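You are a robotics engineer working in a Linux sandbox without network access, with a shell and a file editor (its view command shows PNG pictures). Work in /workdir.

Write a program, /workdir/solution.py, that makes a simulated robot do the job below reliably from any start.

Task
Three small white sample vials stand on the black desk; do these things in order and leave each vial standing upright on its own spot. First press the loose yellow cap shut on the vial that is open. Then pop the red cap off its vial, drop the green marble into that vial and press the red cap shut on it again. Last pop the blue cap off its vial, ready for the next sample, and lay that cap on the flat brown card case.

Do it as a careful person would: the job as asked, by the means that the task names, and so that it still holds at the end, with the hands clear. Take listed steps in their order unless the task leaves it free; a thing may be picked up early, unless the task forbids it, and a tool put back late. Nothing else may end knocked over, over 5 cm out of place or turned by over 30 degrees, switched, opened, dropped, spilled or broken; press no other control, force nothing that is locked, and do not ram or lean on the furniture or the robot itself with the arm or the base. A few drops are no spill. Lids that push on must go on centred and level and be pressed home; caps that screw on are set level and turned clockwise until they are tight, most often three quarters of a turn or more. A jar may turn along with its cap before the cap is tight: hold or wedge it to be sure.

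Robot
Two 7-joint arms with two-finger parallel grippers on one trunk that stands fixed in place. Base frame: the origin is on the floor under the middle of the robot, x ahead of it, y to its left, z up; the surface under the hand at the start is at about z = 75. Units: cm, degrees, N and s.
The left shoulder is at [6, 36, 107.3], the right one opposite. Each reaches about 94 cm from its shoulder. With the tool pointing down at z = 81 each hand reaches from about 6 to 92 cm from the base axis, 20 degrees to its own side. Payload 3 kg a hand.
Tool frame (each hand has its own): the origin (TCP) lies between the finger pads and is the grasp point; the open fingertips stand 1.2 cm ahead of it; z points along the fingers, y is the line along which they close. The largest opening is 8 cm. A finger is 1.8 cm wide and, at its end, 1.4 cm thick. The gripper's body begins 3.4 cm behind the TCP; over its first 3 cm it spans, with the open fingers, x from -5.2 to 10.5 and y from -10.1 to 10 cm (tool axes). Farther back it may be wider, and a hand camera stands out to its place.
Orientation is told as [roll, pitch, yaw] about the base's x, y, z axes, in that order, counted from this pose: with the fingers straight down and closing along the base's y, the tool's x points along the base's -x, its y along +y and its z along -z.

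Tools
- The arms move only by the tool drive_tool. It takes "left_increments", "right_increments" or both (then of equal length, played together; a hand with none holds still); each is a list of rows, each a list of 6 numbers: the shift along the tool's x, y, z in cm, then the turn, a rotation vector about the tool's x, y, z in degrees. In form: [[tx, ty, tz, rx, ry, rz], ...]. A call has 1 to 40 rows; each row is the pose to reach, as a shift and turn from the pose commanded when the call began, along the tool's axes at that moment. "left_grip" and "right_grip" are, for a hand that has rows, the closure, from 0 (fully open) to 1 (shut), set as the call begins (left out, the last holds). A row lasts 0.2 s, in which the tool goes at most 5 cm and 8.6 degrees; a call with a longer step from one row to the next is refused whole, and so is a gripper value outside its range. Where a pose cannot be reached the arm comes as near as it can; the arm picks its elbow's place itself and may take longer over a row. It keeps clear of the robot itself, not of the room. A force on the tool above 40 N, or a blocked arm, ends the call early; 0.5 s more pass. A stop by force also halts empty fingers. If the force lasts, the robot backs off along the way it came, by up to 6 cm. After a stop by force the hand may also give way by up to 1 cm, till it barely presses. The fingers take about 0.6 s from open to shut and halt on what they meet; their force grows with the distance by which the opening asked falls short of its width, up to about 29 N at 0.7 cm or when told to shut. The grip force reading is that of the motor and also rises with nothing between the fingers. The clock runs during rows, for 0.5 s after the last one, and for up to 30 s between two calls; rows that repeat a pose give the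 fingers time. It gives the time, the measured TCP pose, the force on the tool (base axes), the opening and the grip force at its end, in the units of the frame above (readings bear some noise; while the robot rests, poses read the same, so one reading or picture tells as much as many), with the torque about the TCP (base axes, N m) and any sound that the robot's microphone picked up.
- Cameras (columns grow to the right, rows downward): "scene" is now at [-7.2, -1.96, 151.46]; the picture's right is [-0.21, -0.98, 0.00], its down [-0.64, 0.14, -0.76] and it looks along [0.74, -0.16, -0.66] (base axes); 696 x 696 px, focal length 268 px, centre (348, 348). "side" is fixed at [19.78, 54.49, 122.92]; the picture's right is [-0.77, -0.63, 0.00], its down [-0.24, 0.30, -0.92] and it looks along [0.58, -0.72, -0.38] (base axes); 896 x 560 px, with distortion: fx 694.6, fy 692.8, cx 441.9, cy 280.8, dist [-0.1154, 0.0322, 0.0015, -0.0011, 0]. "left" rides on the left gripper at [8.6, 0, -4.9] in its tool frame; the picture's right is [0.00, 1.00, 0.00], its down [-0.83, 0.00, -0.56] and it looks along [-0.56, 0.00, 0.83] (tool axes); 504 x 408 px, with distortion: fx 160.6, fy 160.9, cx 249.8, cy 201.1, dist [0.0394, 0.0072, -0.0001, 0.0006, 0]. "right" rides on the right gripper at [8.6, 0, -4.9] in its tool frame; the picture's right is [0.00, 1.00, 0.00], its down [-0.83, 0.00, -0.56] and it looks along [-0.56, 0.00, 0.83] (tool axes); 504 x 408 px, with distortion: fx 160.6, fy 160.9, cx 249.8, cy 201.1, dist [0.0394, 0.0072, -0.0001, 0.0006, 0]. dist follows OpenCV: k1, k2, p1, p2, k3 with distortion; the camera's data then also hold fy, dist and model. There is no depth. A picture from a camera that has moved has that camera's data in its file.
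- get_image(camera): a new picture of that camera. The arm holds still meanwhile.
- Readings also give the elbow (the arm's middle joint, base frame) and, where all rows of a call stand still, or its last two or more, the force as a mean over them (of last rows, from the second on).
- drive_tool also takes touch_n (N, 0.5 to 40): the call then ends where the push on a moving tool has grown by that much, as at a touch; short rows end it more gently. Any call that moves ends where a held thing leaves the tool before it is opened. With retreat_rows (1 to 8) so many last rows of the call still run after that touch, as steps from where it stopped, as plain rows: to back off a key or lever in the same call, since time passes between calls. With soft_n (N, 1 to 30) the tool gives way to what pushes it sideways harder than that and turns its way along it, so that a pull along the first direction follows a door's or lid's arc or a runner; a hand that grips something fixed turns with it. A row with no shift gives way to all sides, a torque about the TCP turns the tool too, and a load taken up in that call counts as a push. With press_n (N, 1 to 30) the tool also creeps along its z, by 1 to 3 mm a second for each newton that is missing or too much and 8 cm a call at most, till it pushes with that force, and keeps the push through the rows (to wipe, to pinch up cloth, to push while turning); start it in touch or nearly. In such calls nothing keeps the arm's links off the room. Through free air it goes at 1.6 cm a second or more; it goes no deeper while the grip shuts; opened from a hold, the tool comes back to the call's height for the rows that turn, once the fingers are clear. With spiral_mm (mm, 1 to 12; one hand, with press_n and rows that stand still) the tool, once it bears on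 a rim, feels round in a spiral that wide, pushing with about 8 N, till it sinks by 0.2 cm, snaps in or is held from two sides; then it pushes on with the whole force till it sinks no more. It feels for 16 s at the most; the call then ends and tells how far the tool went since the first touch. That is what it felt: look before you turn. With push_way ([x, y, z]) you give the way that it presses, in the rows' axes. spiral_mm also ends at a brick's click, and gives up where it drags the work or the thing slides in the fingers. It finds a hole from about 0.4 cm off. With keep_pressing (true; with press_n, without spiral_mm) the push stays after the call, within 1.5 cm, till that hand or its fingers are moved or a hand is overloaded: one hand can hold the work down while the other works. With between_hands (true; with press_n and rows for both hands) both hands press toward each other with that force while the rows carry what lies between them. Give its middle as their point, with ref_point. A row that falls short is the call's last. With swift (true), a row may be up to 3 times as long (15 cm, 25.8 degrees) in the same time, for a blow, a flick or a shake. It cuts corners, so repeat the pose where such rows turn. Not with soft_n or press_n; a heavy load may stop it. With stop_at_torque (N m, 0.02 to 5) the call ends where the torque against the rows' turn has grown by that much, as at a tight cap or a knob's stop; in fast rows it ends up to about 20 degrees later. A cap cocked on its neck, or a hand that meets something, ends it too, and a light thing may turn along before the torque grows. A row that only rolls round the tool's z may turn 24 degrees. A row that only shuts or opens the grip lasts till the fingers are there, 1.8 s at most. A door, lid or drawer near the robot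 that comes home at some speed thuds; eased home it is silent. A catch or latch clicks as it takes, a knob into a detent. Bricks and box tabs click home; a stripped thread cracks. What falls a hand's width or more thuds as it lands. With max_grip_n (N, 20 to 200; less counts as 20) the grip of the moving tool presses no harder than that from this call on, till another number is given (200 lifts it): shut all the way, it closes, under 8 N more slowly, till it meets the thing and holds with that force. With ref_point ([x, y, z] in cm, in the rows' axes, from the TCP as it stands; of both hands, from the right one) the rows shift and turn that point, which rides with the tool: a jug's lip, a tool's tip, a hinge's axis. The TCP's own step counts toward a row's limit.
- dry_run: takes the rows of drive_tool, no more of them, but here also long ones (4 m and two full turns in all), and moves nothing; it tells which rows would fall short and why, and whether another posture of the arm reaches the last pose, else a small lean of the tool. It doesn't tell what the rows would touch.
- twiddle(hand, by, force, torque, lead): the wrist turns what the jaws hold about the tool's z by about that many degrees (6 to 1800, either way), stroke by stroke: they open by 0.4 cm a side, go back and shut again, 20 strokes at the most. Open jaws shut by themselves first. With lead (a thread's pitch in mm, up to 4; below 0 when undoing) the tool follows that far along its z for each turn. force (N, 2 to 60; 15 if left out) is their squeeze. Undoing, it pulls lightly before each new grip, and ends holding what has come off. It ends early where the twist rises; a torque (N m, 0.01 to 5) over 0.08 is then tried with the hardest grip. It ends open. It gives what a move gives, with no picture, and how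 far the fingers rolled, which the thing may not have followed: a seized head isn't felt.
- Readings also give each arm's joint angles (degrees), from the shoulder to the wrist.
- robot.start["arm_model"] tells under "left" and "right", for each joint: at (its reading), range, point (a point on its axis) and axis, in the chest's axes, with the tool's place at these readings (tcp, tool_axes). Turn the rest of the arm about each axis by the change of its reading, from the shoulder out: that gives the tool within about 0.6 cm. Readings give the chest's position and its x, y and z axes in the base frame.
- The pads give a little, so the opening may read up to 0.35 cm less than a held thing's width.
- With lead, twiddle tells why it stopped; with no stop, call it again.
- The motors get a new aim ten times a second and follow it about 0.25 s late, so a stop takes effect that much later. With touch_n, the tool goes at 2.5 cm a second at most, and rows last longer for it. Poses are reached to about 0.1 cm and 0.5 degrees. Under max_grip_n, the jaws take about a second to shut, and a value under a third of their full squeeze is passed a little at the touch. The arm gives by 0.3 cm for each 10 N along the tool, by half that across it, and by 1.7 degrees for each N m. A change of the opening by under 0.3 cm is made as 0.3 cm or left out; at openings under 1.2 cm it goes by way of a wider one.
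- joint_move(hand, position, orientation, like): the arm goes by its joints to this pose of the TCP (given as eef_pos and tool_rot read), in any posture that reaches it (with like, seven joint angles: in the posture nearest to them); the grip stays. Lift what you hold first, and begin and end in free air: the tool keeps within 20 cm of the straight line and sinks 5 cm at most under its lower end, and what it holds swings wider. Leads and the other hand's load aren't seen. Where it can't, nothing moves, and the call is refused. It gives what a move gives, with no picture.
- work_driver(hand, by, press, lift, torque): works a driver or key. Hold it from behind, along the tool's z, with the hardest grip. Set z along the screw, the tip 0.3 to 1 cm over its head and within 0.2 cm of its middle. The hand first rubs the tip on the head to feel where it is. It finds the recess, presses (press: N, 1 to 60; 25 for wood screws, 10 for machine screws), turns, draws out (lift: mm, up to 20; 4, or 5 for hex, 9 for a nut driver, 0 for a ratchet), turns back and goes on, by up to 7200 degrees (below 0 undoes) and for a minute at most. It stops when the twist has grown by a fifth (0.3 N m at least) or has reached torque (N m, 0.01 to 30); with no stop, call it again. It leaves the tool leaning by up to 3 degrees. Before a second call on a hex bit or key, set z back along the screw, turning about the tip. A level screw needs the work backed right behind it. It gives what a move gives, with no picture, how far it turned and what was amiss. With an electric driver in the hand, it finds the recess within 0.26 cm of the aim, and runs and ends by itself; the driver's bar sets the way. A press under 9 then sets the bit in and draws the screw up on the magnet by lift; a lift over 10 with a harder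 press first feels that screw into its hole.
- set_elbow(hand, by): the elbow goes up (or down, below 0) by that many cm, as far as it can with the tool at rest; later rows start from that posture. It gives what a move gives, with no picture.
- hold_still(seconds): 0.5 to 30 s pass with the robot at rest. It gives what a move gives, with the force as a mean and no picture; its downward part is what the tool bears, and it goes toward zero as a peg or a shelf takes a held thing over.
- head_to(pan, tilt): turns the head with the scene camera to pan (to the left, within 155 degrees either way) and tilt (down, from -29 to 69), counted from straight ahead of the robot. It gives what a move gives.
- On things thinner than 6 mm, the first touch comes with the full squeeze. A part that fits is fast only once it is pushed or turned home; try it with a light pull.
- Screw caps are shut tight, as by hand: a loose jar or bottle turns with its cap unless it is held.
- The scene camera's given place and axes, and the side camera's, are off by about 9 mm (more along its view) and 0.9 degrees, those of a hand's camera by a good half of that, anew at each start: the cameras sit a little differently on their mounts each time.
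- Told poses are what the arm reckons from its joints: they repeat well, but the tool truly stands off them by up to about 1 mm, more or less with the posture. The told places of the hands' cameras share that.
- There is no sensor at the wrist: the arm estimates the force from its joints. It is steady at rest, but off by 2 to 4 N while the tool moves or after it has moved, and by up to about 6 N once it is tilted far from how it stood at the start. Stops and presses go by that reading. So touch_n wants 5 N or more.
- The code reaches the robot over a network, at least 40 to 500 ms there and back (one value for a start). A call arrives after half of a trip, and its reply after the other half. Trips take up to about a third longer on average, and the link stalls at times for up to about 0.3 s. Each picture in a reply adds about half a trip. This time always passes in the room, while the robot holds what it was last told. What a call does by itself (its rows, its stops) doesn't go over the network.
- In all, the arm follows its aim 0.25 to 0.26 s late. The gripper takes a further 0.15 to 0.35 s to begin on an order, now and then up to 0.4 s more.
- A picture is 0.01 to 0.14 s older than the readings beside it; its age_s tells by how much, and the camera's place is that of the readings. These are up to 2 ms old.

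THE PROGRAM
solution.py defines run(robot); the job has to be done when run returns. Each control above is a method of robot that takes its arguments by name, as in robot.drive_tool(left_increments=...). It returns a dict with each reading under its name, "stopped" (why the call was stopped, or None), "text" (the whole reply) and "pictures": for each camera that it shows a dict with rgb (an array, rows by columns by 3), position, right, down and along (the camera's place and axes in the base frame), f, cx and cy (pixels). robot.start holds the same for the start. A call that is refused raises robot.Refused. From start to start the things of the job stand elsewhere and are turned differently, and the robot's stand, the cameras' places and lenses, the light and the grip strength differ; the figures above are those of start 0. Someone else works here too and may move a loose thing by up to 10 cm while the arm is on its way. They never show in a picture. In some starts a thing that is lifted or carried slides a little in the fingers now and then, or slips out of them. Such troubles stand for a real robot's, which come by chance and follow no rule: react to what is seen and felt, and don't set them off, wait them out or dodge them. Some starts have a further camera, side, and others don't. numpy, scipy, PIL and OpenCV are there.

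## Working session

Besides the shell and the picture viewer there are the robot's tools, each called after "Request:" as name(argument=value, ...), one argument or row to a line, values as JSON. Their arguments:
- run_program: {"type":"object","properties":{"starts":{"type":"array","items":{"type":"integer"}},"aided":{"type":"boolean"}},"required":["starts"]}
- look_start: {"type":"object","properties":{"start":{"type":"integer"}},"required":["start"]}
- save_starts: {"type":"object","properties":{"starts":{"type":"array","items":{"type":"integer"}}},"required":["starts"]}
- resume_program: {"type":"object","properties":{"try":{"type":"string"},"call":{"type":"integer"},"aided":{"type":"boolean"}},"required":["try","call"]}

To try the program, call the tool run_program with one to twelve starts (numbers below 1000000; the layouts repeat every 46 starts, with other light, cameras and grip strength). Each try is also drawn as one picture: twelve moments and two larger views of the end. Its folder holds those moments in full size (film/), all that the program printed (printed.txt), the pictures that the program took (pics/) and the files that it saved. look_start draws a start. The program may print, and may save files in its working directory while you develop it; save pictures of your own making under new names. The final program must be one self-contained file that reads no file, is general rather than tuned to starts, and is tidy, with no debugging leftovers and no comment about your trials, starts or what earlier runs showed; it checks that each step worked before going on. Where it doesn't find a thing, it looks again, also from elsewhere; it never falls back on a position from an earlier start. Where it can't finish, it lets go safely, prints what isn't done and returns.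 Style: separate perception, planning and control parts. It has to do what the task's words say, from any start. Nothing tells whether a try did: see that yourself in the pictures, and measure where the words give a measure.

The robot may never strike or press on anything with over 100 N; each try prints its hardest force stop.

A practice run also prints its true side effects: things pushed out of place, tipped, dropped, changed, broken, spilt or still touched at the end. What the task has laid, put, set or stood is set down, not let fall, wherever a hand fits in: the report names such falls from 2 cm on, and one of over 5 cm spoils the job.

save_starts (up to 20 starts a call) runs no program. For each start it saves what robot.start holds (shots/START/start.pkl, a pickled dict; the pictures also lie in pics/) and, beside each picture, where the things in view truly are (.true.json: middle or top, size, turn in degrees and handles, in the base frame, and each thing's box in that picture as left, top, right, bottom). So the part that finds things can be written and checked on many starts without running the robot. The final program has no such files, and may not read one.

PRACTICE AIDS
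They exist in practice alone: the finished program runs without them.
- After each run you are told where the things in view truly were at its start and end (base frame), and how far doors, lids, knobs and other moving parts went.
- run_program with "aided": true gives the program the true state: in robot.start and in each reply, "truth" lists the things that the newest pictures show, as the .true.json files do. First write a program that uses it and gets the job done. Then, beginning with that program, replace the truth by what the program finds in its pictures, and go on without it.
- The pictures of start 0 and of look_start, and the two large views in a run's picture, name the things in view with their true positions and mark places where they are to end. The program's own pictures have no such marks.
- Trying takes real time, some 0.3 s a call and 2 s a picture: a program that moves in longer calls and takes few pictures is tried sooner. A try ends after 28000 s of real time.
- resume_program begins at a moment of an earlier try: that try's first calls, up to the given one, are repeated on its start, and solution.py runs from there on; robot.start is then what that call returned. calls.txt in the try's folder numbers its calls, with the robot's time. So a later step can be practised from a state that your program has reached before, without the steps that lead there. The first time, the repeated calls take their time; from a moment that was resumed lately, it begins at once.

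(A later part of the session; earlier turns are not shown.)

```bash
cd /workdir && sed -n 1,420p src/p3_plan.py
```

```text
# ======================================================================================
# Planning
# ======================================================================================

Stance = namedtuple("Stance", "hand pose joints")
History = namedtuple("History", "postures trails refused")   # each arm's posture, those it passed, those it could not

FINGER_ROOM = 2.0     # by how much the open fingers are wider than what they take
TIGHT_ROOM = 0.9      # the same where that thing lies close to others
TIP_GAP = 0.12        # between the fingertips and what a thing stands on
HOVER = 6.5           # height over a grip from which the hand comes down
DESCENT = (HOVER, 2.0, 0.0)    # the heights over a grip from which the hand looks at the thing
LIFT = 2.5            # height over its seat at which a load is carried off and brought in
PEEK = 3.5            # how far a load stands back from its goal so that the camera sees both
PARTING = 1.5         # how far a popped cap is raised while the other hand is still at its vial
BACK_OFF = 5.0        # distance from which the hand that holds a vial slides in


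def opening_for(name, room=FINGER_ROOM):
    return 2 * shape_of(name).radius + room


def level_lean(lean, axis):
    """The lean at which a thing lies level that was gripped at this lean, lying flat or (with an axis) on its edge."""
    return lean if axis is None else lean - 90 * np.sign(lean - 10)


def same_axis(first, second):
    """Whether two findings of a thing both have it flat, or both on its edge and turned alike."""
    return first is second or None not in (first, second) and abs((first - second + 90) % 180 - 90) < 15


def pinch(foot, facing, lean, outreach=0.0):
    """Poses that take a thing with the lowest part of the pads, just over the point that it stands on."""
    angle = np.radians(np.abs(lean))
    reach = 0.7 * np.sign(lean) * np.maximum(1.2 * np.sin(angle) - 0.9 * np.cos(angle), 0) + outreach
    rise = tip_drop(lean) + TIP_GAP
    return Pose(foot - heading(facing) * reach[:, None] + UP * rise[:, None], attitude(facing, lean))


def resting_pose(load, foot, rotation):
    """The tool pose(s) at which the load, or else the fingers, just touch down with the load over the foot point."""
    shape, lean, offset = shape_of(load.name), lean_of(rotation), rotation @ load.centre
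    tilt = np.radians(np.abs(lean - load.lean)) * (load.name != "marble")
    rise = np.maximum(shape.height / 2 * np.cos(tilt) + shape.radius * np.sin(tilt) - offset[..., 2], tip_drop(lean))
    return Pose(foot - offset * LEVEL + np.multiply.outer(rise, UP), rotation)


def load_box(load):
    shape = shape_of(load.name)
    return box(load.centre, np.maximum(0.8 * shape.radius, UP * shape.height / 2), -load.lean)


def delivery_detours(rotation):
    """Shifts from where a load touches down: to right above it, and to where it stands back from there."""
    return [UP * LIFT, UP * LIFT - PEEK * ahead_of(rotation)]


def carrying_path(load, start, end, facings, cruise, upright):
    """Poses that lift the load's underside to a height, take it across and lower it, and how far each has turned.

    The hand turns from the one facing to the other while it crosses; it may come upright for that.
    """
    first, last = (pose.position + pose.rotation @ load.centre for pose in (start, end))
    leans, cruise = [lean_of(pose.rotation) for pose in (start, end)], cruise + shape_of(load.name).height / 2
    crossing = max(np.linalg.norm((last - first) * LEVEL) / 0.8, np.ptp(facings) / 2.5, np.ptp(leans) / 2.5, 1)
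    knots = np.cumsum([0, abs(cruise - first[2]) + 0.01, crossing + 30 * upright, abs(cruise - last[2]) + 0.01])
    steps = np.linspace(0, knots[-1], int(knots[-1]) + 2)[1:]
    part = np.interp(steps, knots, [0, 0, 1, 1])
    centres = first + np.outer(part, last - first)
    centres[:, 2] = np.interp(steps, knots, [first[2], cruise, cruise, last[2]])
    turned, lean = part, np.interp(part, [0, 1], leans)
    if upright:
        turned = np.interp(part, [0.15, 0.85], [0, 1])
        lean = np.interp(part, [0, 0.3, 0.7, 1], [leans[0], 0, 0, leans[1]])
    rotations = attitude(np.interp(turned, [0, 1], facings), lean)
    return Pose(centres - rotations @ load.centre, rotations), turned


def balls(centres, radius, comfort):
    """Obstacles as rows of centre, radius and the gap that is comfortable."""
    return np.column_stack([centres, np.broadcast_to(radius, len(centres)), np.full(len(centres), comfort)])


def cylinder_balls(centre, shape):
    core = min(shape.radius, shape.height / 2)
    axis = centre + np.outer(np.linspace(-1, 1, 4) * (shape.height / 2 - core), UP)
    rim = centre + UP * (shape.height / 2 - 0.2) + heading(np.arange(0, 360, 45)) * (shape.radius - 0.2)
    return np.vstack([balls(axis, core, 2.0), balls(rim, 0.3, 2.0)])


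def card_points(centre, yaw, inset, spacing):
    """A grid of points over the card case, at the height of the given centre."""
    ticks = [np.linspace(-half, half, 2 * int(np.ceil(half / spacing)) + 1) for half in CARD_SIZE[:2] / 2 - inset]
    across, lengthwise = combinations(*ticks)
    return centre + np.outer(across, heading(yaw)) + np.outer(lengthwise, heading(yaw + 90))


def card_balls(centre, yaw):
    return balls(card_points(centre, yaw, CARD_SIZE[2] / 2, 0.8), CARD_SIZE[2] / 2, 1.2)


def outside(hull, points):
    """How far the points lie outside a hull on the floor plan."""
    return (points[..., :2] @ hull.equations[:, :2].T + hull.equations[:, 2]).max(axis=-1)


def unease(gap, comfort):
    """Cost of passing something at a gap: nothing from the comfortable gap on, endless at a touch."""
    return np.where(gap > 0.2, 2 * np.maximum(comfort / np.maximum(gap, 0.2) - 1, 0) ** 2, np.inf)


def exactly_level(tilt):
    """Cost of the tilt of a cap that is to go on a vial."""
    return np.where(tilt == 0, 0.0, np.inf)


def about_level(tilt):
    """Cost of the tilt of a thing that is to lie flat once it is let go."""
    return np.where(np.abs(tilt) < 32, (tilt / 16) ** 2, np.inf)


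def on_edge(tilt):
    """Cost of the tilt of an upside-down cap that is to stand on its edge, which tapers."""
    return np.where(np.abs(np.abs(tilt) - 83) < 7, ((np.abs(tilt) - 83) / 2) ** 2, np.inf)


def toppling(tilt):
    """Cost of the tilt of a cap that may topple as it is let go, so long as it comes to lie the right way."""
    return np.where(np.abs(tilt) < 46, (tilt / 20) ** 2, np.inf)


class Planner:
    """Chooses hands, attitudes and routes that keep clear of the desk, the things and the other arm."""

    SWINGS = np.concatenate([np.arange(-12.0, 13.0, 3.0), np.arange(18.0, 343.0, 12.0)])
    GRIP_LEANS = np.array([-33.0, -24.0, -12.0, 0.0, 12.0, 24.0, 33.0, 39.0, 42.0, 44.0, 46.0, 48.5, 51.0])
    HOLD_LEANS = np.array([52.0, 58.0])
    PULL_LEANS = np.array([58.0, 64.0, 70.0])
    HOLD_OFFSET = (0.6, 2.7)    # the TCP stands this far behind a held vial's axis and over the desk
    HOLD_OUT = 7.5              # the height of a vial's foot over the desk when it is held out to the other hand
    FETCH_COST = 40.0           # what speaks against taking a vial from its spot
    TIGHT_COST = 20.0           # what speaks against coming down with the fingers but little wider than a thing
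    EASY_REACH = 86.0           # on the floor plan, from the shoulder
    SWIVELS = (0.0, -30.0, 30.0)
    CRUISE_HEIGHTS = (2.5, 4.5, 6.5, 8.0, 10.0, 13.0)
    LIFTS = np.array([(4, 0, 0), (4, 7, 0), (10, 4, 0), (18, 8, 0), (20, 18, 0), (28, 12, 0),
                      (10, 0, 5), (18, 4, 8), (25, 4, 12)])    # up, toward the shoulder and to the arm's own side
    TURNING_COST = 0.025        # for each degree that a joint turns while the hand carries something
    PALM_CORNERS = box_corners(PALM)

    def __init__(self, arms, scene, history):
        self.arms, self.scene, self.history, self.postures = arms, scene, history, history.postures
        self.shunned = []    # tool poses at which something went wrong

    # ---- what is in the way ----

    def obstacles(self, *ignored):
        """The things on the desk but the ignored ones."""
        parts = [balls(self.scene.tall, self.scene.TALL_RADIUS, 3.5)]
        for name, centre in self.scene.places.items():
            if name not in ignored:
                parts.append(card_balls(centre, self.scene.yaws[name]) if name == "card"
                             else cylinder_balls(centre, shape_of(name)))
        return np.vstack(parts)

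    def arm_balls(self, hand, joints):
        return balls(self.arms[hand].body(joints[None])[0], Arm.BODY_RADII, 2.5)

    def hindrances(self, hand, *ignored):
        """What a hand must keep off at its work: the other arm, parked, and the things but the ignored ones."""
        return np.vstack([self.obstacles(*ignored), self.arm_balls(other(hand), self.parking(other(hand)).joints)])

    def palm_corners(self, poses):
        return self.PALM_CORNERS @ poses.rotation.transpose(0, 2, 1) + poses.position[:, None]

    def outline(self, hand, joints):
        """Points that span the floor plan of the palm, then of the wrist, then of the rest of the arm."""
        arm = self.arms[hand]
        rims = arm.links(joints)[:, :, None] + arm.LINK_RADII[:, None, None] * heading(np.arange(0, 360, 45))
        return (self.palm_corners(arm.forward(joints)[0]),
                rims[:, :2].reshape(len(joints), -1, 3), rims[:, 2:].reshape(len(joints), -1, 3))

    def known_ground(self, *more):
        """The floor plan between the shoulders and the things that were seen; furniture may stand beyond it."""
        shoulders = [arm.shoulder for arm in self.arms.values()]
        return ConvexHull(np.vstack([shoulders, self.scene.ground(), self.scene.tall, *more])[:, :2])

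    def risk(self, hand, joints, poses, boxes, obstacles, caution=1.0):
        """Cost of each posture from its nearness to the obstacles, the furniture, the desk and refused postures."""
        arm = self.arms[hand]
        links = arm.links(joints)
        centres, radii, comfort = obstacles[:, :3], obstacles[:, 3], obstacles[:, 4] * caution
        gaps = np.min([cdist(links[:, k], centres) - radius for k, radius in enumerate(arm.LINK_RADII)], axis=0)
        near = np.nonzero(cdist(poses.position, centres) < 20 + radii + comfort)
        local = np.einsum("nji,nj->ni", poses.rotation[near[0]], centres[near[1]] - poses.position[near[0]])
        gaps[near] = np.minimum(gaps[near], box_distance(boxes, local))
        palm = self.palm_corners(poses)
        room = np.hstack([box_distance(self.scene.furniture, palm),
                          box_distance(self.scene.furniture, links) - arm.LINK_RADII])
        return (unease(gaps - radii, comfort).max(axis=1, initial=0) + unease(room.min(axis=1), 2.5 * caution)
                + unease(palm[..., 2].min(axis=1) - self.scene.floor, 0.9 * caution)
                + unease((links[..., 2] - arm.LINK_RADII).min(axis=1) - self.scene.floor, 1.2 * caution)
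                + sum(10 * (np.abs(joints - posture).max(axis=1) < 10) for posture in self.history.refused[hand]))

    def rate(self, hand, poses, detours, boxes, obstacles):
        """Cost and best posture for each pose; the worst of the pose and its shifts by the detours counts."""
        costs, joints = zip(*[self.rate_swivel(hand, poses, swivel, detours, boxes, obstacles)
                              for swivel in self.SWIVELS])
        costs = np.array(costs) + np.abs(self.SWIVELS)[:, None] / 20
        best = costs.argmin(axis=0), np.arange(costs.shape[1])
        costs, joints = costs[best], np.array(joints)[best]
        for pose in self.shunned:
            near = np.linalg.norm((poses.position - pose.position) * LEVEL, axis=1) < BACK_OFF + 1
            costs += 3 * (near & (np.sum(poses.rotation * pose.rotation, axis=(1, 2)) > 2.85))
        return costs, joints

    def rate_swivel(self, hand, poses, swivel, detours, boxes, obstacles):
        arm, ground = self.arms[hand], self.known_ground()
        joints, miss = arm.solve(poses, swivel)
        costs = np.where(miss < 0.3, 0.0, np.inf)
        for detour in [0.0] + detours:
            usable = np.isfinite(costs)
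            if not usable.any():
                break
            moved = Pose((poses.position + detour)[usable], poses.rotation[usable])
            posture, miss = arm.refine(moved, joints[usable], 8)
            strain = np.where(miss < 0.1, arm.strain(posture), np.inf)
            exposure = sum(0.4 * np.maximum(outside(ground, part).max(axis=1) - 4, 0)
                           for part in self.outline(hand, posture)[:2])
            costs[usable] = np.maximum(costs[usable],
                                       strain + exposure + self.risk(hand, posture, moved, boxes, obstacles))
        return costs, joints

    def blindness(self, poses, name):
        """Cost of each grip from the things that would hide the named one from the camera as the hand comes down."""
        target, things = self.scene.places[name], self.obstacles(name, "card")
        eyes = poses.position + poses.rotation @ CAMERA_SEAT + np.multiply.outer(DESCENT, UP)[:, None]
        lines = eyes + np.multiply.outer(np.linspace(0, 0.8, 9), target - eyes)
        things = things[np.linalg.norm(things[:, :3] - target, axis=1) < 15]
        gaps = (cdist(lines.reshape(-1, 3), things[:, :3]) - things[:, 3]).min(axis=1, initial=np.inf)
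        return 4 * (gaps.reshape(-1, len(poses.position)).min(axis=0) < shape_of(name).radius)

    def turning(self, starts, ends):
        """Cost of carrying something from each of some postures to each of some others."""
        return self.TURNING_COST * cdist(starts, ends, "chebyshev")

    def bearing(self, hand, point):
        """The azimuth of a point from the hand's shoulder."""
        return azimuth_of(point - self.arms[hand].shoulder)

    def distance(self, hand, points):
        """How far the points lie from the hand's shoulder on the floor plan."""
        return np.linalg.norm((points - self.arms[hand].shoulder) * LEVEL, axis=-1)

    def nearer_hand(self, point):
        return min(HANDS, key=lambda hand: self.distance(hand, point))

    @staticmethod
    def stance(hand, poses, joints, index):
        return Stance(hand, Pose(poses.position[index], poses.rotation[index]), joints[index])

    @staticmethod
    def cheapest(options, purpose):
        """The plan of the cheapest of the options, which are (cost, plan)."""
        cost, plan = min(options, key=itemgetter(0))
        if not np.isfinite(cost):
            raise Setback(f"no way to {purpose}")
        return plan

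    # ---- grips ----

    def rate_contact(self, hand, poses, detours, name, foot, room=FINGER_ROOM):
        """Cost and posture for each pose at which the fingers stand open round a thing that rests on the foot point."""
        return self.rate(hand, poses, detours, hand_boxes(opening_for(name, room)),
                         self.hindrances(hand, name, *self.scene.bearers(foot)))

    def rate_delivery(self, hand, poses, name, feet):
        """Cost and posture for each pose at which a load touches down; it should stay over the desk on its way in."""
        detours = delivery_detours(poses.rotation)
        costs, joints = self.rate_contact(hand, poses, detours, name, feet[0])
        return costs + 0.4 * np.maximum(outside(self.scene.surface(), feet + detours[-1]), 0), joints

    def pick(self, name, goals, tilt_cost):
        """The grip from which the same hand can bring a thing, suitably tilted, to one of the goals (best first).

        The opening of the fingers is told with it.
        """
        foot, axis = self.scene.places[name] - UP * self.scene.rise(name), self.scene.yaws.get(name)
        outreaches = [0.0, 0.3, 0.55] if name == "marble" else [0.0]
        put_swing, put_lean = combinations(self.SWINGS, self.GRIP_LEANS)
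        options = []
        for hand in HANDS:
            facings = self.bearing(hand, foot) + self.SWINGS if axis is None else [axis, axis + 180]
            facing, lean, outreach = combinations(facings, self.GRIP_LEANS, outreaches)
            grips = pinch(foot, facing, lean, outreach)
            comes_up = heading(facing) * (level_lean(lean, axis) - lean)[:, None]
            drawbacks = (np.where(comes_up @ self.scene.tops.get(name, UP) < 0, np.inf, 0) + self.blindness(grips, name)
                         + ((lean - 38) / 35) ** 2 + (outreach / 0.25) ** 2)
            tilting = tilt_cost(level_lean(lean, axis)[:, None] - put_lean)
            puts = [self.rate_delivery(hand, pinch(goal, self.bearing(hand, goal) + put_swing, put_lean),
                                       name, goal[None]) for goal in goals]
            for room, squeeze in ((FINGER_ROOM, 0), (TIGHT_ROOM, self.TIGHT_COST)):
                costs, joints = self.rate_contact(hand, grips, [UP * HOVER], name, foot, room)
                onward = [(put_costs + tilting + self.turning(joints, put_joints)).min(axis=1) + 3 * min(rank, 1)
                          for rank, (put_costs, put_joints) in enumerate(puts)]
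                costs += np.min(onward, axis=0) + drawbacks + squeeze
                grip = self.stance(hand, grips, joints, costs.argmin())
                options.append((costs.min(), (grip, opening_for(name, room))))
        return self.cheapest(options, f"take the {name} to its place")

    def put(self, hand, load, goals, penalties, tilt_cost):
        """The stance that brings a load down, suitably tilted, on one of the goals (foot points), and that goal."""
        leans = np.append(load.lean, self.GRIP_LEANS[np.abs(self.GRIP_LEANS - load.lean) > 3])
        leans = leans[np.isfinite(tilt_cost(leans - load.lean))]
        if not len(leans):
            raise Setback(f"the {load.name} is not held at a suitable angle")
        index, swing, lean = combinations(np.arange(len(goals)), self.SWINGS, leans)
        poses = resting_pose(load, goals[index], attitude(self.bearing(hand, goals[index]) + swing, lean))
        costs, joints = self.rate_delivery(hand, poses, load.name, goals[index])
        costs += penalties[index] + tilt_cost(lean - load.lean) + self.turning([self.postures[hand]], joints)[0]
        best = costs.argmin()
        return self.cheapest([(costs[best], (self.stance(hand, poses, joints, best), goals[index[best]]))],
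                             f"put the {load.name} down")

    def pop(self, colour):
        """Stances of the hand that holds a vial and of the one that pulls its cap, facing each other, and a third.

        That is the grip by which the holder fetches the vial, or None if both hands can get to where it stands.
        """
        vial, cap = f"{colour} vial", f"{colour} cap"
        mouth, boxes = self.scene.top(vial), hand_boxes(opening_for(cap))
        obstacles = {hand: self.hindrances(hand, vial, cap) for hand in HANDS}
        holds, pulls, crowding = self.pop_poses(mouth)
        retreat = -BACK_OFF * ahead_of(holds.rotation)

        def option(holder, shift, errand=None):
            puller, held, pulled = other(holder), shifted(holds, shift), shifted(pulls, shift)
            hold_costs, hold_joints = self.rate(holder, held, [retreat / 2, retreat, retreat + UP * HOVER],
                                                boxes, obstacles[holder])
            pull_costs, pull_joints = self.rate(puller, pulled, [UP * HOVER], boxes, obstacles[puller])
            if errand:
                grip_costs, grip_joints, put = errand
                leans, turning = lean_of(holds.rotation).round(), self.turning(hold_joints, grip_joints)
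                fetching = grip_costs + exactly_level(leans[:, None] - leans) + turning + turning ** 3
                hold_costs += self.FETCH_COST + fetching.min(axis=1)
                pull_costs += (about_level(lean_of(pulls.rotation) - lean_of(put.pose.rotation))
                               + 2 * self.turning(pull_joints, [put.joints])[:, 0])
            costs, best = hold_costs[:, None] + pull_costs + crowding, (np.inf, None)
            for i, j in zip(*np.unravel_index(np.argsort(costs, axis=None)[:300], costs.shape)):
                if costs[i, j] < best[0]:
                    plan = (self.stance(holder, held, hold_joints, i), self.stance(puller, pulled, pull_joints, j),
                            errand and self.stance(holder, holds, grip_joints, fetching[i].argmin()))
                    best = min(best, (costs[i, j] + self.nearness(*plan), plan), key=itemgetter(0))
            return best

        options = [option(holder, 0.0) for holder in HANDS]
        if min(cost for cost, _ in options) > self.FETCH_COST:
            holder, (spots, penalties) = self.nearer_hand(mouth), self.desk_spots(mouth, HANDS)
            load = Load(cap, (self.scene.places[cap] - pulls.position[0]) @ pulls.rotation[0], self.PULL_LEANS[0])
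            with suppress(Setback):
                put = self.put(other(holder), load, *self.free_spots(mouth, HANDS), about_level)[0]
                detours = [UP * HOVER] + delivery_detours(holds.rotation)
                errand = *self.rate(holder, holds, detours, boxes, obstacles[holder]), put
                options += [option(holder, (spot - mouth) * LEVEL + UP * self.HOLD_OUT, errand)
                            for spot in spots[np.argsort(penalties + unease(cdist(spots, [mouth])[:, 0], 8.0))[:8]]]
        return self.cheapest(options, f"get both hands to the {vial}")

    def nearness(self, hold, pull, fetch):
        """Cost of the two arms' nearness as they come to a vial, and as a fetched one is stood back."""
        standoff = -BACK_OFF * ahead_of(hold.pose.rotation) + UP * HOVER * (not fetch)
        holding, pulling = (np.vstack([self.arm_balls(stance.hand, stance.joints) for stance in stances])
                            for stances in ([hold, self.nearby(hold, standoff), fetch or hold],
                                            [pull, self.nearby(pull, UP * HOVER)]))
        cost = unease((cdist(holding[:, :3], pulling[:, :3]) - holding[:, 3:4] - pulling[:, 3]).min(), 3.0)
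        if fetch:
            cost += unease(min(self.hand_gap(shifted(fetch.pose, UP * lift), pull.pose) for lift in (0, LIFT)), 3.0)
        return cost

    def pop_poses(self, mouth):
        """Poses that hold a vial, poses that pull its cap, and for each pair the cost of the hands' nearness."""
        hold_facing, hold_lean = combinations(np.arange(-180.0, 180.0, 5.0), self.HOLD_LEANS)
        pull_facing, pull_lean = combinations(np.arange(-180.0, 180.0, 5.0), self.PULL_LEANS)
        back, height = self.HOLD_OFFSET
        holds = Pose(mouth - back * heading(hold_facing) + (height - SHAPES["vial"].height) * UP,
                     attitude(hold_facing, hold_lean))
        pulls = pinch(mouth, pull_facing, pull_lean)
        skew = np.abs((pull_facing - hold_facing[:, None]) % 360 - 180)
        crowding, gaps = np.full(skew.shape, np.inf), {}
        for i, j in zip(*np.nonzero(skew <= 40)):
            key = (hold_lean[i], pull_lean[j], skew[i, j])
            if key not in gaps:
                gaps[key] = self.hand_gap(Pose(holds.position[i], holds.rotation[i]),
                                          Pose(pulls.position[j], pulls.rotation[j]))
            crowding[i, j] = unease(gaps[key], 2.0)
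        return holds, pulls, crowding

    @staticmethod
    def hand_gap(hold, pull):
        """The least gap between the two hands, pads left out, before and after a cap has come off."""
        boxes = PALM + shanks(opening_for("cap"))
        shell = box_edges(boxes)
        return min(box_distance(boxes, (shell @ a.rotation.T + a.position - b.position) @ b.rotation).min()
                   for raised in (pull, shifted(pull, UP * PARTING)) for a, b in ((hold, raised), (raised, hold)))

    # ---- places to put a thing ----

    def desk_spots(self, near, hands):
        """Foot points round a place, and what speaks against each: the way, the desk's edge and the hands' reach."""
        east, north = combinations(*[np.arange(-24.0, 24.1, 2.0)] * 2)
        spots = np.column_stack([near[0] + east, near[1] + north, np.full(len(east), self.scene.desk)])
        stretch = sum(np.maximum(self.distance(hand, spots) - self.EASY_REACH, 0) for hand in hands)
        return spots, np.hypot(east, north) / 6 + unease(1.0 - outside(self.scene.surface(), spots), 1.5) + stretch

    def free_spots(self, near, hands):
        """The best foot points on the desk that are clear of all things, and what speaks against each."""
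        others, (spots, penalties) = self.obstacles(), self.desk_spots(near, hands)
        room = (cdist(spots[:, :2], others[:, :2]) - others[:, 3]).min(axis=1)
```

```bash
cd /workdir && sed -n 420,530p src/p3_plan.py; cat src/p4_control.py
```

```text
        room = (cdist(spots[:, :2], others[:, :2]) - others[:, 3]).min(axis=1)
        penalties += unease(room - 2.0, 2.5)
        keep = np.argsort(penalties)[:24]
        return spots[keep], penalties[keep]

    def card_spots(self):
        """Foot points on the card case at which a cap lies on it, and what speaks against each."""
        top = self.scene.places["card"] + UP * CARD_SIZE[2] / 2
        spots = np.vstack([card_points(top, self.scene.yaws["card"], SHAPES["cap"].radius + margin, spacing)
                           for margin, spacing in ((0.4, 1.6), (0.0, 4.0))])
        return spots, np.linalg.norm(spots - top, axis=1) ** 2 / 3

    # ---- free motion ----

    def nearby(self, stance, shift):
        """The stance shifted, in the same kind of posture."""
        pose = shifted(stance.pose, shift)
        joints = self.arms[stance.hand].refine(Pose(pose.position[None], pose.rotation[None]), stance.joints[None], 12)
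        return Stance(stance.hand, pose, joints[0][0])

    def parking(self, hand):
        """A stance high up before the shoulder, on the hand's own side of the work."""
        arm = self.arms[hand]
        inward = min(arm.inward * self.bearing(hand, self.scene.middle()) - 20, 7.5)
        position = arm.shoulder + 38 * heading(arm.inward * inward) + 2 * UP
        joints = arm.solve(Pose(position[None], TOOL_DOWN[None]))[0][0]
        joints[6] = np.clip(self.postures[hand][6], arm.low[6] + 10, arm.high[6] - 10)
        return Stance(hand, arm.pose(joints), joints)

    def viewpoint(self, hand, target, swing, lean, height):
        """A stance from which the hand's camera sees the target. It faces about swing degrees off the arm's line."""
        offsets, backs = combinations(np.arange(-45.0, 46.0, 15.0), np.arange(0.0, 21.0, 4.0))
        bearing = self.bearing(hand, target)
        rotations = attitude(bearing + swing + offsets, np.full(len(offsets), lean))
        sight = rotations @ SIGHT_LINE
        eyes = target + sight * (height / sight[:, 2:]) - np.outer(backs, heading(bearing))
        poses = Pose(eyes - rotations @ CAMERA_SEAT, rotations)
        costs, joints = self.rate(hand, poses, [], *self.surroundings(hand, FULL_OPENING))
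        costs += (offsets / 30) ** 2 + (backs / 8) ** 2
        return self.cheapest([(costs.min(), self.stance(hand, poses, joints, costs.argmin()))], "look at the desk")

    def surroundings(self, hand, opening):
        """The shape of a hand with its load, and all that it must keep off on its way."""
        load, joints = self.scene.loads[hand], self.postures[other(hand)]
        boxes, pose = hand_boxes(opening) + ([load_box(load)] if load else []), self.arms[other(hand)].pose(joints)
        shell = box_edges(hand_boxes(4.0), 2.5) @ pose.rotation.T + pose.position
        return boxes, np.vstack([self.obstacles(), self.arm_balls(other(hand), joints), balls(shell, 0.5, 2.0)])

    def ferry(self, start, goal, opening):
        """Closely spaced stances that carry the load straight to a stance, as low as is safe, or else None."""
        hand, arm, here = goal.hand, self.arms[goal.hand], self.postures[goal.hand]
        swept = arm.forward(np.linspace(here, goal.joints, 30))[0].rotation
        swept[[0, -1]] = start.rotation, goal.pose.rotation
        facings = np.unwrap(azimuth_of(ahead_of(swept)), period=360)[[0, -1]]
        most_strain = arm.strain(np.array([here, goal.joints])).max() + 2.5
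        boxes, obstacles = self.surroundings(hand, opening)
        load, options = self.scene.loads[hand], []
        may_come_upright = np.ptp(facings) > 90 and not self.scene.carries_vial(hand)
        for height, upright in itertools.product(self.CRUISE_HEIGHTS, {False, may_come_upright}):
            path, turned = carrying_path(load, start, goal.pose, facings, self.scene.desk + height, upright)
            joints, miss = arm.refine(path, here + np.outer(turned, goal.joints - here), 16)
            smooth = miss.max() < 0.1 and np.abs(np.diff(np.vstack([here, joints]), axis=0)).max() < 12
            strain = arm.strain(joints)
            cost = np.sum(self.risk(hand, joints, path, boxes, obstacles) + strain
                          + 0.1 * (path.position[:, 2] - self.scene.desk))
            if smooth and strain.max() < most_strain and np.isfinite(cost):
                options.append((cost, [self.stance(hand, path, joints, index) for index in range(len(joints))]))
        return self.cheapest(options, "carry it") if options else None

    def route(self, goal, opening):
        """Postures to pass on the way to a stance, with the joints turning evenly from one to the next.

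        The arm keeps off the obstacles, and within the floor plan that its two end postures span. Where it cannot
        just be lifted out of its place, it goes back the way it came.
        """
        hand, arm, here = goal.hand, self.arms[goal.hand], self.postures[goal.hand]
        boxes, obstacles = self.surroundings(hand, opening)
        ground = self.known_ground(*np.concatenate(self.outline(hand, np.array([here, goal.joints])), axis=1))

        def leg_cost(start, end):
            count = int(np.ceil(np.abs(end - start).max() / 3))
            if count == 0:
                return 0.0
            joints = start + np.outer(np.arange(0.5, count) / count, end - start)
            beyond = np.maximum(outside(ground, np.concatenate(self.outline(hand, joints), axis=1)).max(axis=1), 0)
            risk = self.risk(hand, joints, arm.forward(joints)[0], boxes, obstacles, caution=1.6)
            return np.sum(0.3 + risk + 2 * beyond ** 2)

        def lifts(stance):
            bearing = self.bearing(hand, stance.pose.position)
            ways = np.array([UP, -heading(bearing), heading(bearing - 90 * arm.inward)])
            postures = [stance.joints] + [self.nearby(stance, lift @ ways).joints for lift in self.LIFTS]
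            return [([joints], leg_cost(stance.joints, joints)) for joints in postures]

        def cheapest_way(exits):
            options = [(np.inf, None)]
            for (leave, first), (arrive, last) in itertools.product(exits, entries):
                if first + last < min(cost for cost, _ in options):
                    options.append((first + leg_cost(leave[-1], arrive[0]) + last, leave + arrive + [goal.joints]))
            return self.cheapest(options, f"move the {hand} hand")

        entries = lifts(goal)
        with suppress(Setback):
            return cheapest_way(lifts(Stance(hand, arm.pose(here), here)))
        trail = [here] + self.history.trails[hand][:-16:-1]
        costs = np.cumsum([leg_cost(start, end) for start, end in zip(trail, trail[1:])])
        return cheapest_way([(trail[1:count + 2], cost) for count, cost in enumerate(costs)])


# ======================================================================================
# Control
# ======================================================================================

class Driver:
    """Moves the arms, and keeps the latest readings and the pose that each hand was last told."""

    HOP = np.array([25.0, 25.0, 30.0, 30.0, 45.0, 45.0, 60.0])   # the most that each joint turns in one call
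    MOST_ROWS = 40
    GUARD = 12.0        # a push of so many N ends a careful move
    MOST_FORCE = 31.0   # a cap is not pressed or pulled on from here

    def __init__(self, robot, arms):
        self.robot, self.arms, self.readings = robot, arms, robot.start
        self.postures, self.aims, self.sounds = {}, {}, []
        self.history = History(self.postures, {hand: [] for hand in HANDS}, {hand: [] for hand in HANDS})
        self.note(robot.start, {hand: self.pose(hand) for hand in HANDS})

    def note(self, readings, aims):
        self.readings = readings
        self.sounds += [line for line in readings["text"].splitlines() if line.startswith("heard")]
        self.postures.update({hand: np.array(readings[f"{hand}_joint angles"]) for hand in HANDS})
        self.aims.update({hand: self.pose(hand) for hand in aims} if readings["stopped"] else aims)
        if readings["stopped"]:
            raise Setback(f"a move was cut short ({readings['stopped']})")

    def pose(self, hand):
        rotation = Rotation.from_euler("xyz", self.readings[f"{hand}_tool_rot"], degrees=True).as_matrix()
        return Pose(np.array(self.readings[f"{hand}_eef_pos"]), rotation @ TOOL_DOWN)

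    def lag(self, hand):
        """The way from where the hand is to where it was told to be."""
        return self.aims[hand].position - self.pose(hand).position

    def width(self, hand):
        return self.readings[f"{hand}_width"]

    def lifting_force(self, hand):
        return self.readings[f"{hand}_ft_force"][2]

    def heard(self, sound):
        return any(sound in line for line in self.sounds)

    def order(self, control, aims, **arguments):
        try:
            readings = control(**arguments)
        except self.robot.Refused as refusal:
            if "like" in arguments:
                self.history.refused[arguments["hand"]].append(arguments["like"])
            raise Refusal(f"a move was refused ({refusal})") from refusal
        self.note(readings, aims)

    def photograph(self, hand):
        return self.robot.get_image(camera=hand)["pictures"][hand]

    def drive(self, paths, **options):
        """Take one or both hands through their lists of closely spaced poses."""
        for hand, path in paths.items():
            start = self.aims[hand]
            options[f"{hand}_increments"] = [
                np.append((pose.position - start.position) @ start.rotation, spin_between(start, pose)).tolist()
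                for pose in path]
        self.order(self.robot.drive_tool, {hand: path[-1] for hand, path in paths.items()}, **options)

    def grip(self, hand, opening):
        if abs(opening - self.width(hand)) > 0.25:
            self.drive({hand: [self.aims[hand]] * 2}, **{f"{hand}_grip": 1 - opening / FULL_OPENING})

    def move(self, hand, *corners, step=1.5, **options):
        """Go in straight lines through the poses."""
        ends = zip([self.aims[hand], *corners], corners)
        path = [pose for start, end in ends for pose in between(start, end, step, 4.0)]
        for first in range(0, len(path), self.MOST_ROWS):
            self.drive({hand: path[first:first + self.MOST_ROWS]}, **options)

    def ease(self, hand, goal, may_touch=False):
        """Go straight to a pose, slowly and ready to stop at a touch."""
        try:
            if np.linalg.norm(goal.position - self.aims[hand].position) > 0.05:
                self.move(hand, goal, step=0.45, touch_n=self.GUARD)
        except Setback:
            if not may_touch:
                raise
        if np.linalg.norm(self.lag(hand)) > 0.4 + 0.4 * may_touch or "leant on" in self.readings["text"]:
            raise Setback(f"the {hand} arm is hindered")

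    def travel(self, goal, postures):
        """Go through free air to a stance, in hops short enough to stay on the planned way."""
        hand, hops = goal.hand, []
        for start, end in zip([self.postures[hand]] + postures, postures):
            count = int(np.ceil((np.abs(end - start) / self.HOP).max() - 0.05))
            hops += list(np.linspace(start, end, count + 1)[1:])
        stops = [(self.arms[hand].pose(joints), joints) for joints in hops[:-1]] + [(goal.pose, goal.joints)]
        for pose, joints in stops:
            self.hop(Stance(hand, pose, joints))

    def hop(self, stance):
        angles = Rotation.from_matrix(stance.pose.rotation @ TOOL_DOWN).as_euler("xyz", degrees=True)
        self.order(self.robot.joint_move, {stance.hand: stance.pose}, hand=stance.hand,
                   position=stance.pose.position.tolist(), orientation=angles.tolist(), like=stance.joints.tolist())
        self.history.trails[stance.hand].append(stance.joints)

    def glide(self, stances):
        """Go slowly through closely spaced stances, putting the elbow right whenever it has wandered."""
        hand = stances[0].hand
        for indices in np.array_split(np.arange(len(stances)), len(stances) // 16 + 1):
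            self.drive({hand: [stances[index].pose for index in indices]})
            if np.abs(self.postures[hand] - stances[indices[-1]].joints).max() > 8:
                self.hop(stances[indices[-1]])
            else:
                self.history.trails[hand].append(self.postures[hand])

    def touch_down(self, hand):
        """Lower the hand until something stops it, and let it rest there; tells how far it sank."""
        start = self.aims[hand]
        for depth in np.arange(0.35, 2.5, 0.35):
            self.move(hand, shifted(start, -depth * UP))
            if self.lag(hand)[2] < -0.2:
                sunk = start.position[2] - self.pose(hand).position[2]
                self.move(hand, shifted(start, (0.08 - sunk) * UP))
                return sunk
        raise Setback(f"there is nothing under the {hand} hand")

    def strain(self, steps, sound, play):
        """Shift hands up or down step by step, each on its line, until the sound is heard; then let the force off.

        It ends unheard at the greatest force, or when a hand has gone further than the play. Tells if it was heard.
        """
        starts = {hand: self.aims[hand] for hand in steps}
        idle = {hand: self.lifting_force(hand) for hand in steps}
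        for _ in range(24):
            gone = {hand: self.pose(hand).position - starts[hand].position for hand in steps}
            if self.heard(sound) or any(abs(self.lifting_force(hand) - idle[hand]) > self.MOST_FORCE
                                        or abs(gone[hand][2]) > play for hand in steps):
                break
            self.drive({hand: [shifted(self.aims[hand], step * UP - 0.6 * gone[hand] * LEVEL)]
                        for hand, step in steps.items()})
        self.drive({hand: [shifted(start, (self.pose(hand).position - start.position) * UP)] * 2
                    for hand, start in starts.items()})
        return self.heard(sound)

    def press_until_snap(self, hand):
        return self.strain({hand: -0.2}, "snap", play=1.2)

    def pull_until_pop(self, holder, puller):
        """Draw the cap up while the holder keeps the vial down on the desk."""
        self.sounds.clear()
        return self.strain({holder: -0.16, puller: 0.16}, "pop", play=1.0)
```

```bash
cd /workdir && cat src/p5_task.py
```

```text
# ======================================================================================
# The job
# ======================================================================================

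Step = namedtuple("Step", "words needs done action")


class Job:
    """The steps of the job, each checked and, after a setback, tried afresh."""

    ATTEMPTS = 9
    DETOURS = 2
    HIGH_LOOKS = [(110, 0, 33), (180, -15, 33), (260, 0, 33), (0, 30, 37)]    # swing, lean and height of each
    TALL_LOOKS = [(0, 15, 42), (90, 15, 42)]
    CLOSE_LOOKS = [(0, 30, 19), (180, 15, 19)]

    def __init__(self, robot):
        self.arms = {hand: Arm(robot.start, hand) for hand in HANDS}
        self.driver = Driver(robot, self.arms)
        self.eyes, self.first_pictures = Eyes(), robot.start["pictures"]
        self.scene, self.loads = self.eyes.scene, self.eyes.scene.loads
        self.planner = Planner(self.arms, self.scene, self.driver.history)
        self.ways_out = {}     # for each hand in a tight place, in the order they went in, the poses to leave by
        self.laid = None       # the thing that was last set down on the card case
        self.fetched = None    # the grip by which a vial was taken from its spot, and that spot
        self.doubtful = set()  # the caps that may have turned over, which their looks do not tell
        self.inspected = False

    # ---- getting about ----

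    def go(self, stance):
        hand = stance.hand
        self.back_out(hand)
        stances = self.loads[hand] and self.planner.ferry(self.driver.aims[hand], stance, self.driver.width(hand))
        try:
            if stances:
                self.driver.glide(stances)
            elif self.scene.carries_vial(hand):
                raise Setback(f"no way to carry the {self.loads[hand].name} upright")
            else:
                self.travel(stance)
        except Setback:
            self.planner.shunned.append(stance.pose)
            raise

    def travel(self, stance):
        """Go through free air to a stance; where the robot refuses a move, by another way."""
        for _ in range(self.DETOURS + 1):
            with suppress(Refusal):
                return self.driver.travel(stance, self.planner.route(stance, self.driver.width(stance.hand)))
        raise Setback(f"the robot refuses every way that was planned for the {stance.hand} hand")

    def parked(self, hand):
        return np.linalg.norm(self.planner.parking(hand).pose.position - self.driver.aims[hand].position) < 2

    def park(self, hand):
        if not self.parked(hand) and not self.scene.carries_vial(hand):
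            self.go(self.planner.parking(hand))

    def back_out(self, hand):
        """Leave a tight place the way the hand came."""
        if hand in self.ways_out:
            self.driver.move(hand, *reversed(self.ways_out.pop(hand)))

    # ---- looking ----

    def look(self, hand):
        """Update the scene from the hand's camera; tells what was seen."""
        picture = self.driver.photograph(hand)
        return self.eyes.digest(hand, self.driver.pose(hand), picture)

    def look_from(self, hand, target, view):
        """Look at a point of the desk from a view, if the hand can get there; tells what was seen."""
        try:
            self.park(other(hand))
            self.go(self.planner.viewpoint(hand, np.append(target[:2], self.scene.desk), *view))
        except Setback as setback:
            print(f"A view is left out: {setback}.")
            return set()
        return self.look(hand)

    def overlook(self):
        """Look over the desk from high up, with both hands and from all round."""
        for hand, view in itertools.product(HANDS, self.HIGH_LOOKS):
            self.driver.grip(hand, FULL_OPENING)
            self.look_from(hand, self.scene.middle(), view)
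        self.eyes.map_card()

    def survey(self):
        """Find the things, gauge the cameras and map what stands in the arms' way."""
        self.eyes.glance(self.first_pictures)
        self.overlook()
        self.eyes.map_monitor()
        self.eyes.map_tall_things()
        for view in self.TALL_LOOKS * bool(len(self.scene.tall)):
            target = self.scene.tall.mean(axis=0)
            self.look_from(self.planner.nearer_hand(target), target, view)
        self.eyes.map_tall_things()
        self.scene.homes = dict(self.scene.places)

    def find(self, name):
        """Make sure of a thing's place, looking from close by and then from all round if it has gone."""
        for hand, view in itertools.product(sorted(HANDS, key=self.parked), self.CLOSE_LOOKS):
            if name not in self.scene.places and name != "card":
                self.look_from(hand, self.scene.last_places.get(name, self.scene.middle()), view)
        if name not in self.scene.places:
            self.eyes.album.clear()
            self.overlook()
        if name not in self.scene.places:
            raise Setback(f"the {name} is nowhere to be seen")

    def drift(self, hand, name, planned):
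        """Look at a thing and tell how far it is from where it was planned for, which must be little."""
        if name not in self.look(hand):
            self.scene.forget(name)
            raise Setback(f"the {name} is not where it was")
        shift = self.scene.places[name] - planned
        if np.linalg.norm(shift) > 0.8:
            raise Setback(f"the {name} has moved")
        return shift

    # ---- handling ----

    def approach(self, grip, name, standoffs, opening=None):
        """Bring the open fingers round a thing by way of the standoffs, looking at it before each stage."""
        hand, planned = grip.hand, self.scene.places[name]
        self.driver.grip(hand, opening or opening_for(name))
        self.go(self.planner.nearby(grip, standoffs[0]))
        for standoff in standoffs[1:] + [0.0, 0.0]:
            self.ways_out.setdefault(hand, []).append(self.driver.aims[hand])
            self.driver.ease(hand, shifted(grip.pose, self.drift(hand, name, planned) + standoff))

    def holds(self, hand, name):
        return abs(self.driver.width(hand) + 0.15 - 2 * shape_of(name).radius) < 0.2

    def clasp(self, hand, name):
        self.driver.grip(hand, 0.0)
        if not self.holds(hand, name):
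            self.scene.forget(name)
            raise Setback(f"the fingers have no good hold of the {name}")

    def take_up(self, hand, name, pose):
        """Note that the thing that was gripped at this pose now rides with the hand."""
        centre = (self.scene.places[name] - pose.position) @ pose.rotation
        self.loads[hand] = Load(name, centre * [1, 0, 1], level_lean(lean_of(pose.rotation), self.scene.yaws.get(name)))
        self.scene.forget(name)
        self.ways_out[hand] = [shifted(pose, LIFT * UP)]

    def load_place(self, hand):
        return self.driver.aims[hand].position + self.driver.aims[hand].rotation @ self.loads[hand].centre

    def let_go(self, hand):
        """Open the fingers and leave; tells what the hand's camera sees then."""
        name = self.loads[hand].name
        self.scene.last_places[name] = self.load_place(hand)
        self.driver.grip(hand, opening_for(name))
        self.loads[hand] = None
        self.back_out(hand)
        return self.look(hand)

    def pick(self, name, goals, tilt_cost=about_level):
        """Lift a thing with the hand that suits it and the goals; tells which hand."""
        (grip, opening), axis = self.planner.pick(name, goals, tilt_cost), self.scene.yaws.get(name)
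        self.park(other(grip.hand))
        self.approach(grip, name, list(np.outer(DESCENT[:-1], UP)), opening)
        if not same_axis(axis, self.scene.yaws.get(name)):
            raise Setback(f"the {name} does not lie as it seemed to")
        self.clasp(grip.hand, name)
        self.take_up(grip.hand, name, self.driver.pose(grip.hand))
        self.back_out(grip.hand)
        return grip.hand

    def carry(self, hand, target, plan, gap):
        """Bring the load down to a gap over the goal that plan chooses on the target thing, or till it touches."""
        planned = self.scene.places.get(target)
        stance, goal = plan()
        rotation = stance.pose.rotation
        above, peek = delivery_detours(rotation)
        self.go(self.planner.nearby(stance, peek))
        if target:
            goal = goal + self.drift(hand, target, planned)
        down = resting_pose(self.loads[hand], goal, rotation)
        self.ways_out[hand] = [shifted(down, peek), shifted(down, above)]
        self.driver.move(hand, shifted(down, above), step=0.8)
        self.driver.sounds.clear()
        self.driver.ease(hand, shifted(down, 0.8 * UP))
        self.look(hand)
        self.driver.ease(hand, shifted(resting_pose(self.loads[hand], goal, rotation), gap * UP), may_touch=True)
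        if not self.holds(hand, self.loads[hand].name):
            raise Setback(f"the {self.loads[hand].name} has slipped")

    def carry_to_vial(self, name, vial, gap):
        """Pick up a thing and hold it at a gap over the mouth of a vial; tells with which hand."""
        tilt_cost = about_level if name == "marble" else exactly_level
        hand = self.pick(name, [self.scene.top(vial)], tilt_cost)
        self.carry(hand, vial, lambda: self.planner.put(
            hand, self.loads[hand], self.scene.top(vial)[None], np.zeros(1), tilt_cost), gap)
        return hand

    def set_down(self, hand, on_card=False, tilt_cost=about_level):
        """Lay the load on the card case, or on a free spot of the desk near where it came from."""
        origin = self.scene.last_places[self.loads[hand].name]
        spots = self.planner.card_spots() if on_card else self.planner.free_spots(origin, [hand])
        self.carry(hand, "card" if on_card else None,
                   lambda: self.planner.put(hand, self.loads[hand], *spots, tilt_cost), 0.05)
        if self.driver.touch_down(hand) > 0.7 * CARD_SIZE[2] and on_card:
            self.scene.forget("card")
        self.laid = self.loads[hand].name if on_card else None
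        self.let_go(hand)

    def tip(self, cap, tilt_cost):
        """Give a cap a quarter turn: lay it flat, or stand it on its edge. Tells which way its underside now faces."""
        hand = self.pick(cap, self.planner.free_spots(self.scene.places[cap], [])[0][::4], tilt_cost)
        underside = -UP @ self.driver.aims[hand].rotation
        self.set_down(hand, tilt_cost=tilt_cost)
        self.scene.tops.pop(cap, None)
        return self.driver.aims[hand].rotation @ underside

    def set_right(self, cap):
        """See to it that a cap lies flat, with its top up as far as that is known."""
        if self.scene.upside_down(cap) and cap not in self.scene.yaws:
            self.scene.tops[cap] = self.tip(cap, on_edge) * LEVEL
        if cap in self.scene.yaws:
            self.tip(cap, toppling)

    def hold_out(self, colour, grip, hold, pull):
        """Take a vial from its spot and bring its cap between the fingers of the other hand."""
        vial, cap = f"{colour} vial", f"{colour} cap"
        self.park(pull.hand)
        self.approach(grip, cap, list(np.outer(DESCENT[:-1], UP)))
        self.clasp(hold.hand, vial)
        self.fetched = grip, self.scene.places[vial] - UP * self.scene.rise(vial)
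        seat = self.scene.places[cap] - self.scene.places[vial]
        self.take_up(hold.hand, vial, self.driver.pose(hold.hand))
        self.scene.forget(cap)
        self.go(self.planner.nearby(hold, -BACK_OFF * ahead_of(hold.pose.rotation)))
        self.driver.grip(pull.hand, opening_for(cap))
        self.go(self.planner.nearby(pull, HOVER * UP))
        for stance in (pull, hold):
            self.ways_out[stance.hand] = [self.driver.aims[stance.hand]]
            self.driver.ease(stance.hand, stance.pose)
        self.scene.expect(cap, self.load_place(hold.hand) + seat)

    def stand_back(self, hand):
        """Stand the vial that the hand has fetched on its own spot again, turned as it was."""
        vial = self.loads[hand].name
        colour = vial.split()[0]
        self.scene.forget(f"{colour} cap" if colour in self.scene.shut else vial)
        self.carry(hand, None, lambda: self.fetched, 0.05)
        self.driver.touch_down(hand)
        self.scene.expect(vial, self.fetched[1] + UP * self.scene.rise(vial))
        if colour in self.scene.shut:
            self.scene.seat_cap(colour)
        self.let_go(hand)

    # ---- the steps ----

    def close_vial(self, colour):
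        cap = f"{colour} cap"
        self.set_right(cap)
        hand = self.carry_to_vial(cap, f"{colour} vial", 0.4)
        if not self.driver.press_until_snap(hand):
            if cap in self.doubtful:
                self.scene.tops[cap] = -UP
            self.doubtful.add(cap)
            raise Setback(f"the {cap} did not snap shut")
        self.scene.seat_cap(colour)
        self.let_go(hand)

    def open_vial(self, colour, onto_card=False):
        vial, cap = f"{colour} vial", f"{colour} cap"
        hold, pull, fetch = self.planner.pop(colour)
        if fetch:
            self.hold_out(colour, fetch, hold, pull)
        else:
            retreat = -BACK_OFF * ahead_of(hold.pose.rotation)
            self.park(hold.hand)
            self.approach(pull, cap, list(np.outer(DESCENT[:-1], UP)))
            self.approach(hold, cap, [retreat + HOVER * UP, retreat])
            self.clasp(hold.hand, vial)
        self.clasp(pull.hand, cap)
        gripped = self.driver.pose(pull.hand)
        if not self.driver.pull_until_pop(hold.hand, pull.hand):
            raise Setback(f"the {cap} did not come off")
        self.scene.shut.remove(colour)
        self.take_up(pull.hand, cap, gripped)
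        if fetch:
            self.driver.move(pull.hand, shifted(gripped, PARTING * UP))
            self.stand_back(hold.hand)
        else:
            self.driver.grip(hold.hand, opening_for(vial))
            self.back_out(hold.hand)
        self.park(hold.hand)
        self.back_out(pull.hand)
        self.set_down(pull.hand, onto_card and self.reaches_card(pull.hand))

    def reaches_card(self, hand):
        """Whether the hand can lay its cap well inside the edges of the card case."""
        try:
            spot = self.planner.put(hand, self.loads[hand], *self.planner.card_spots(), about_level)[1]
        except Setback:
            return False
        return self.scene.over_card(spot, SHAPES["cap"].radius + 0.3)

    def drop_marble(self):
        self.let_go(self.carry_to_vial("marble", "red vial", 0.1))

    def lay_on_card(self, name):
        self.set_right(name)
        spots, penalties = self.planner.card_spots()
        nearest = [spots[self.planner.distance(hand, spots).argmin()] for hand in HANDS]
        self.set_down(self.pick(name, [spots[penalties.argmin()]] + nearest), on_card=True)

    def inspect(self):
        """See that each vial's cap or mouth shows where the top of that vial was at first."""
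        unseen = {f"{colour} cap" if colour in self.scene.shut else f"{colour} vial" for colour in COLOURS}
        for hand, view in itertools.product(sorted(HANDS, key=self.parked), self.HIGH_LOOKS[::-1]):
            if unseen:
                unseen -= self.look_from(hand, self.scene.middle(), view)
        if unseen:
            raise Setback(f"not seen at the height of a standing vial: {', '.join(sorted(unseen))}")
        for vial in (f"{colour} vial" for colour in COLOURS):
            shift = np.linalg.norm(self.scene.places[vial] - self.scene.homes.get(vial, self.scene.places[vial]))
            if shift > shape_of(vial).radius:
                print(f"The {vial} stands {shift:.1f} cm from where it was at first.")
        self.inspected = True

    def steps(self):
        scene = self.scene
        return [
            Step("find the things on the desk", [], lambda: bool(scene.homes), self.survey),
            Step("press the yellow cap shut", ["yellow cap", "yellow vial"],
                 lambda: "yellow" in scene.shut, lambda: self.close_vial("yellow")),
            Step("pop the red cap off", ["marble", "red cap"],
                 lambda: "red" not in scene.shut, lambda: self.open_vial("red")),
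            Step("drop the marble into the red cap's vial", ["red vial", "red cap", "marble"],
                 lambda: scene.in_vial("marble", "red vial"), self.drop_marble),
            Step("press the red cap shut", ["red cap", "red vial"],
                 lambda: "red" in scene.shut, lambda: self.close_vial("red")),
            Step("pop the blue cap off", ["blue cap"],
                 lambda: "blue" not in scene.shut, lambda: self.open_vial("blue", onto_card=True)),
            Step("lay the blue cap on the card case", ["card", "blue cap"],
                 lambda: self.laid == "blue cap" and scene.on_card("blue cap"), lambda: self.lay_on_card("blue cap")),
            Step("see that the vials stand upright", [], lambda: self.inspected, self.inspect),
            Step("take the hands clear", [], lambda: all(map(self.parked, HANDS)), self.park_both),
        ]

    def park_both(self):
        for hand in HANDS:
            self.park(hand)

    # ---- setbacks ----

    def recover(self):
        """After a setback: let go of what is not carried, leave the tight places and put down what is."""
        for hand in reversed(list(self.ways_out)):
            self.free_fingers(hand)
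            self.back_out(hand)
        for hand in sorted(HANDS, key=self.scene.carries_vial, reverse=True):
            self.free_fingers(hand)
            if self.loads[hand]:
                self.park(other(hand))
                (self.stand_back if self.scene.carries_vial(hand) else self.set_down)(hand)
            elif not self.parked(hand):
                self.look(hand)

    def free_fingers(self, hand):
        if self.loads[hand] and self.driver.width(hand) < 0.5:
            name = self.loads[hand].name
            self.scene.last_places[name] = self.load_place(hand)
            self.scene.tops.pop(name, None)
            self.doubtful.add(name)
            self.loads[hand] = None
        if not self.loads[hand] and self.driver.width(hand) < 3.4:
            self.driver.grip(hand, opening_for("vial"))

    @staticmethod
    def attempt(action):
        """Run an action; a setback is reported, not raised."""
        try:
            action()
            return True
        except Setback as setback:
            print(f"Setback: {setback}.")
            return False

    def perform(self, step):
        if self.ways_out or any(self.loads.values()):
            self.recover()
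        for name in step.needs:
            self.find(name)
        if not step.done():
            step.action()

    def achieve(self, step):
        for _ in range(self.ATTEMPTS):
            if not step.done() and not self.attempt(lambda: self.perform(step)):
                self.planner.shunned += self.driver.aims.values()
                any(self.attempt(self.recover) for _ in range(3))
        return step.done()

    def run(self):
        steps = self.steps()
        for index, step in enumerate(steps):
            if not self.achieve(step):
                self.attempt(self.park_both)
                print("Not done: " + "; ".join(left.words for left in steps[index:-1] or [step]) + ".")
                return
        print("The job is done.")


def run(robot):
    Job(robot).run()
```

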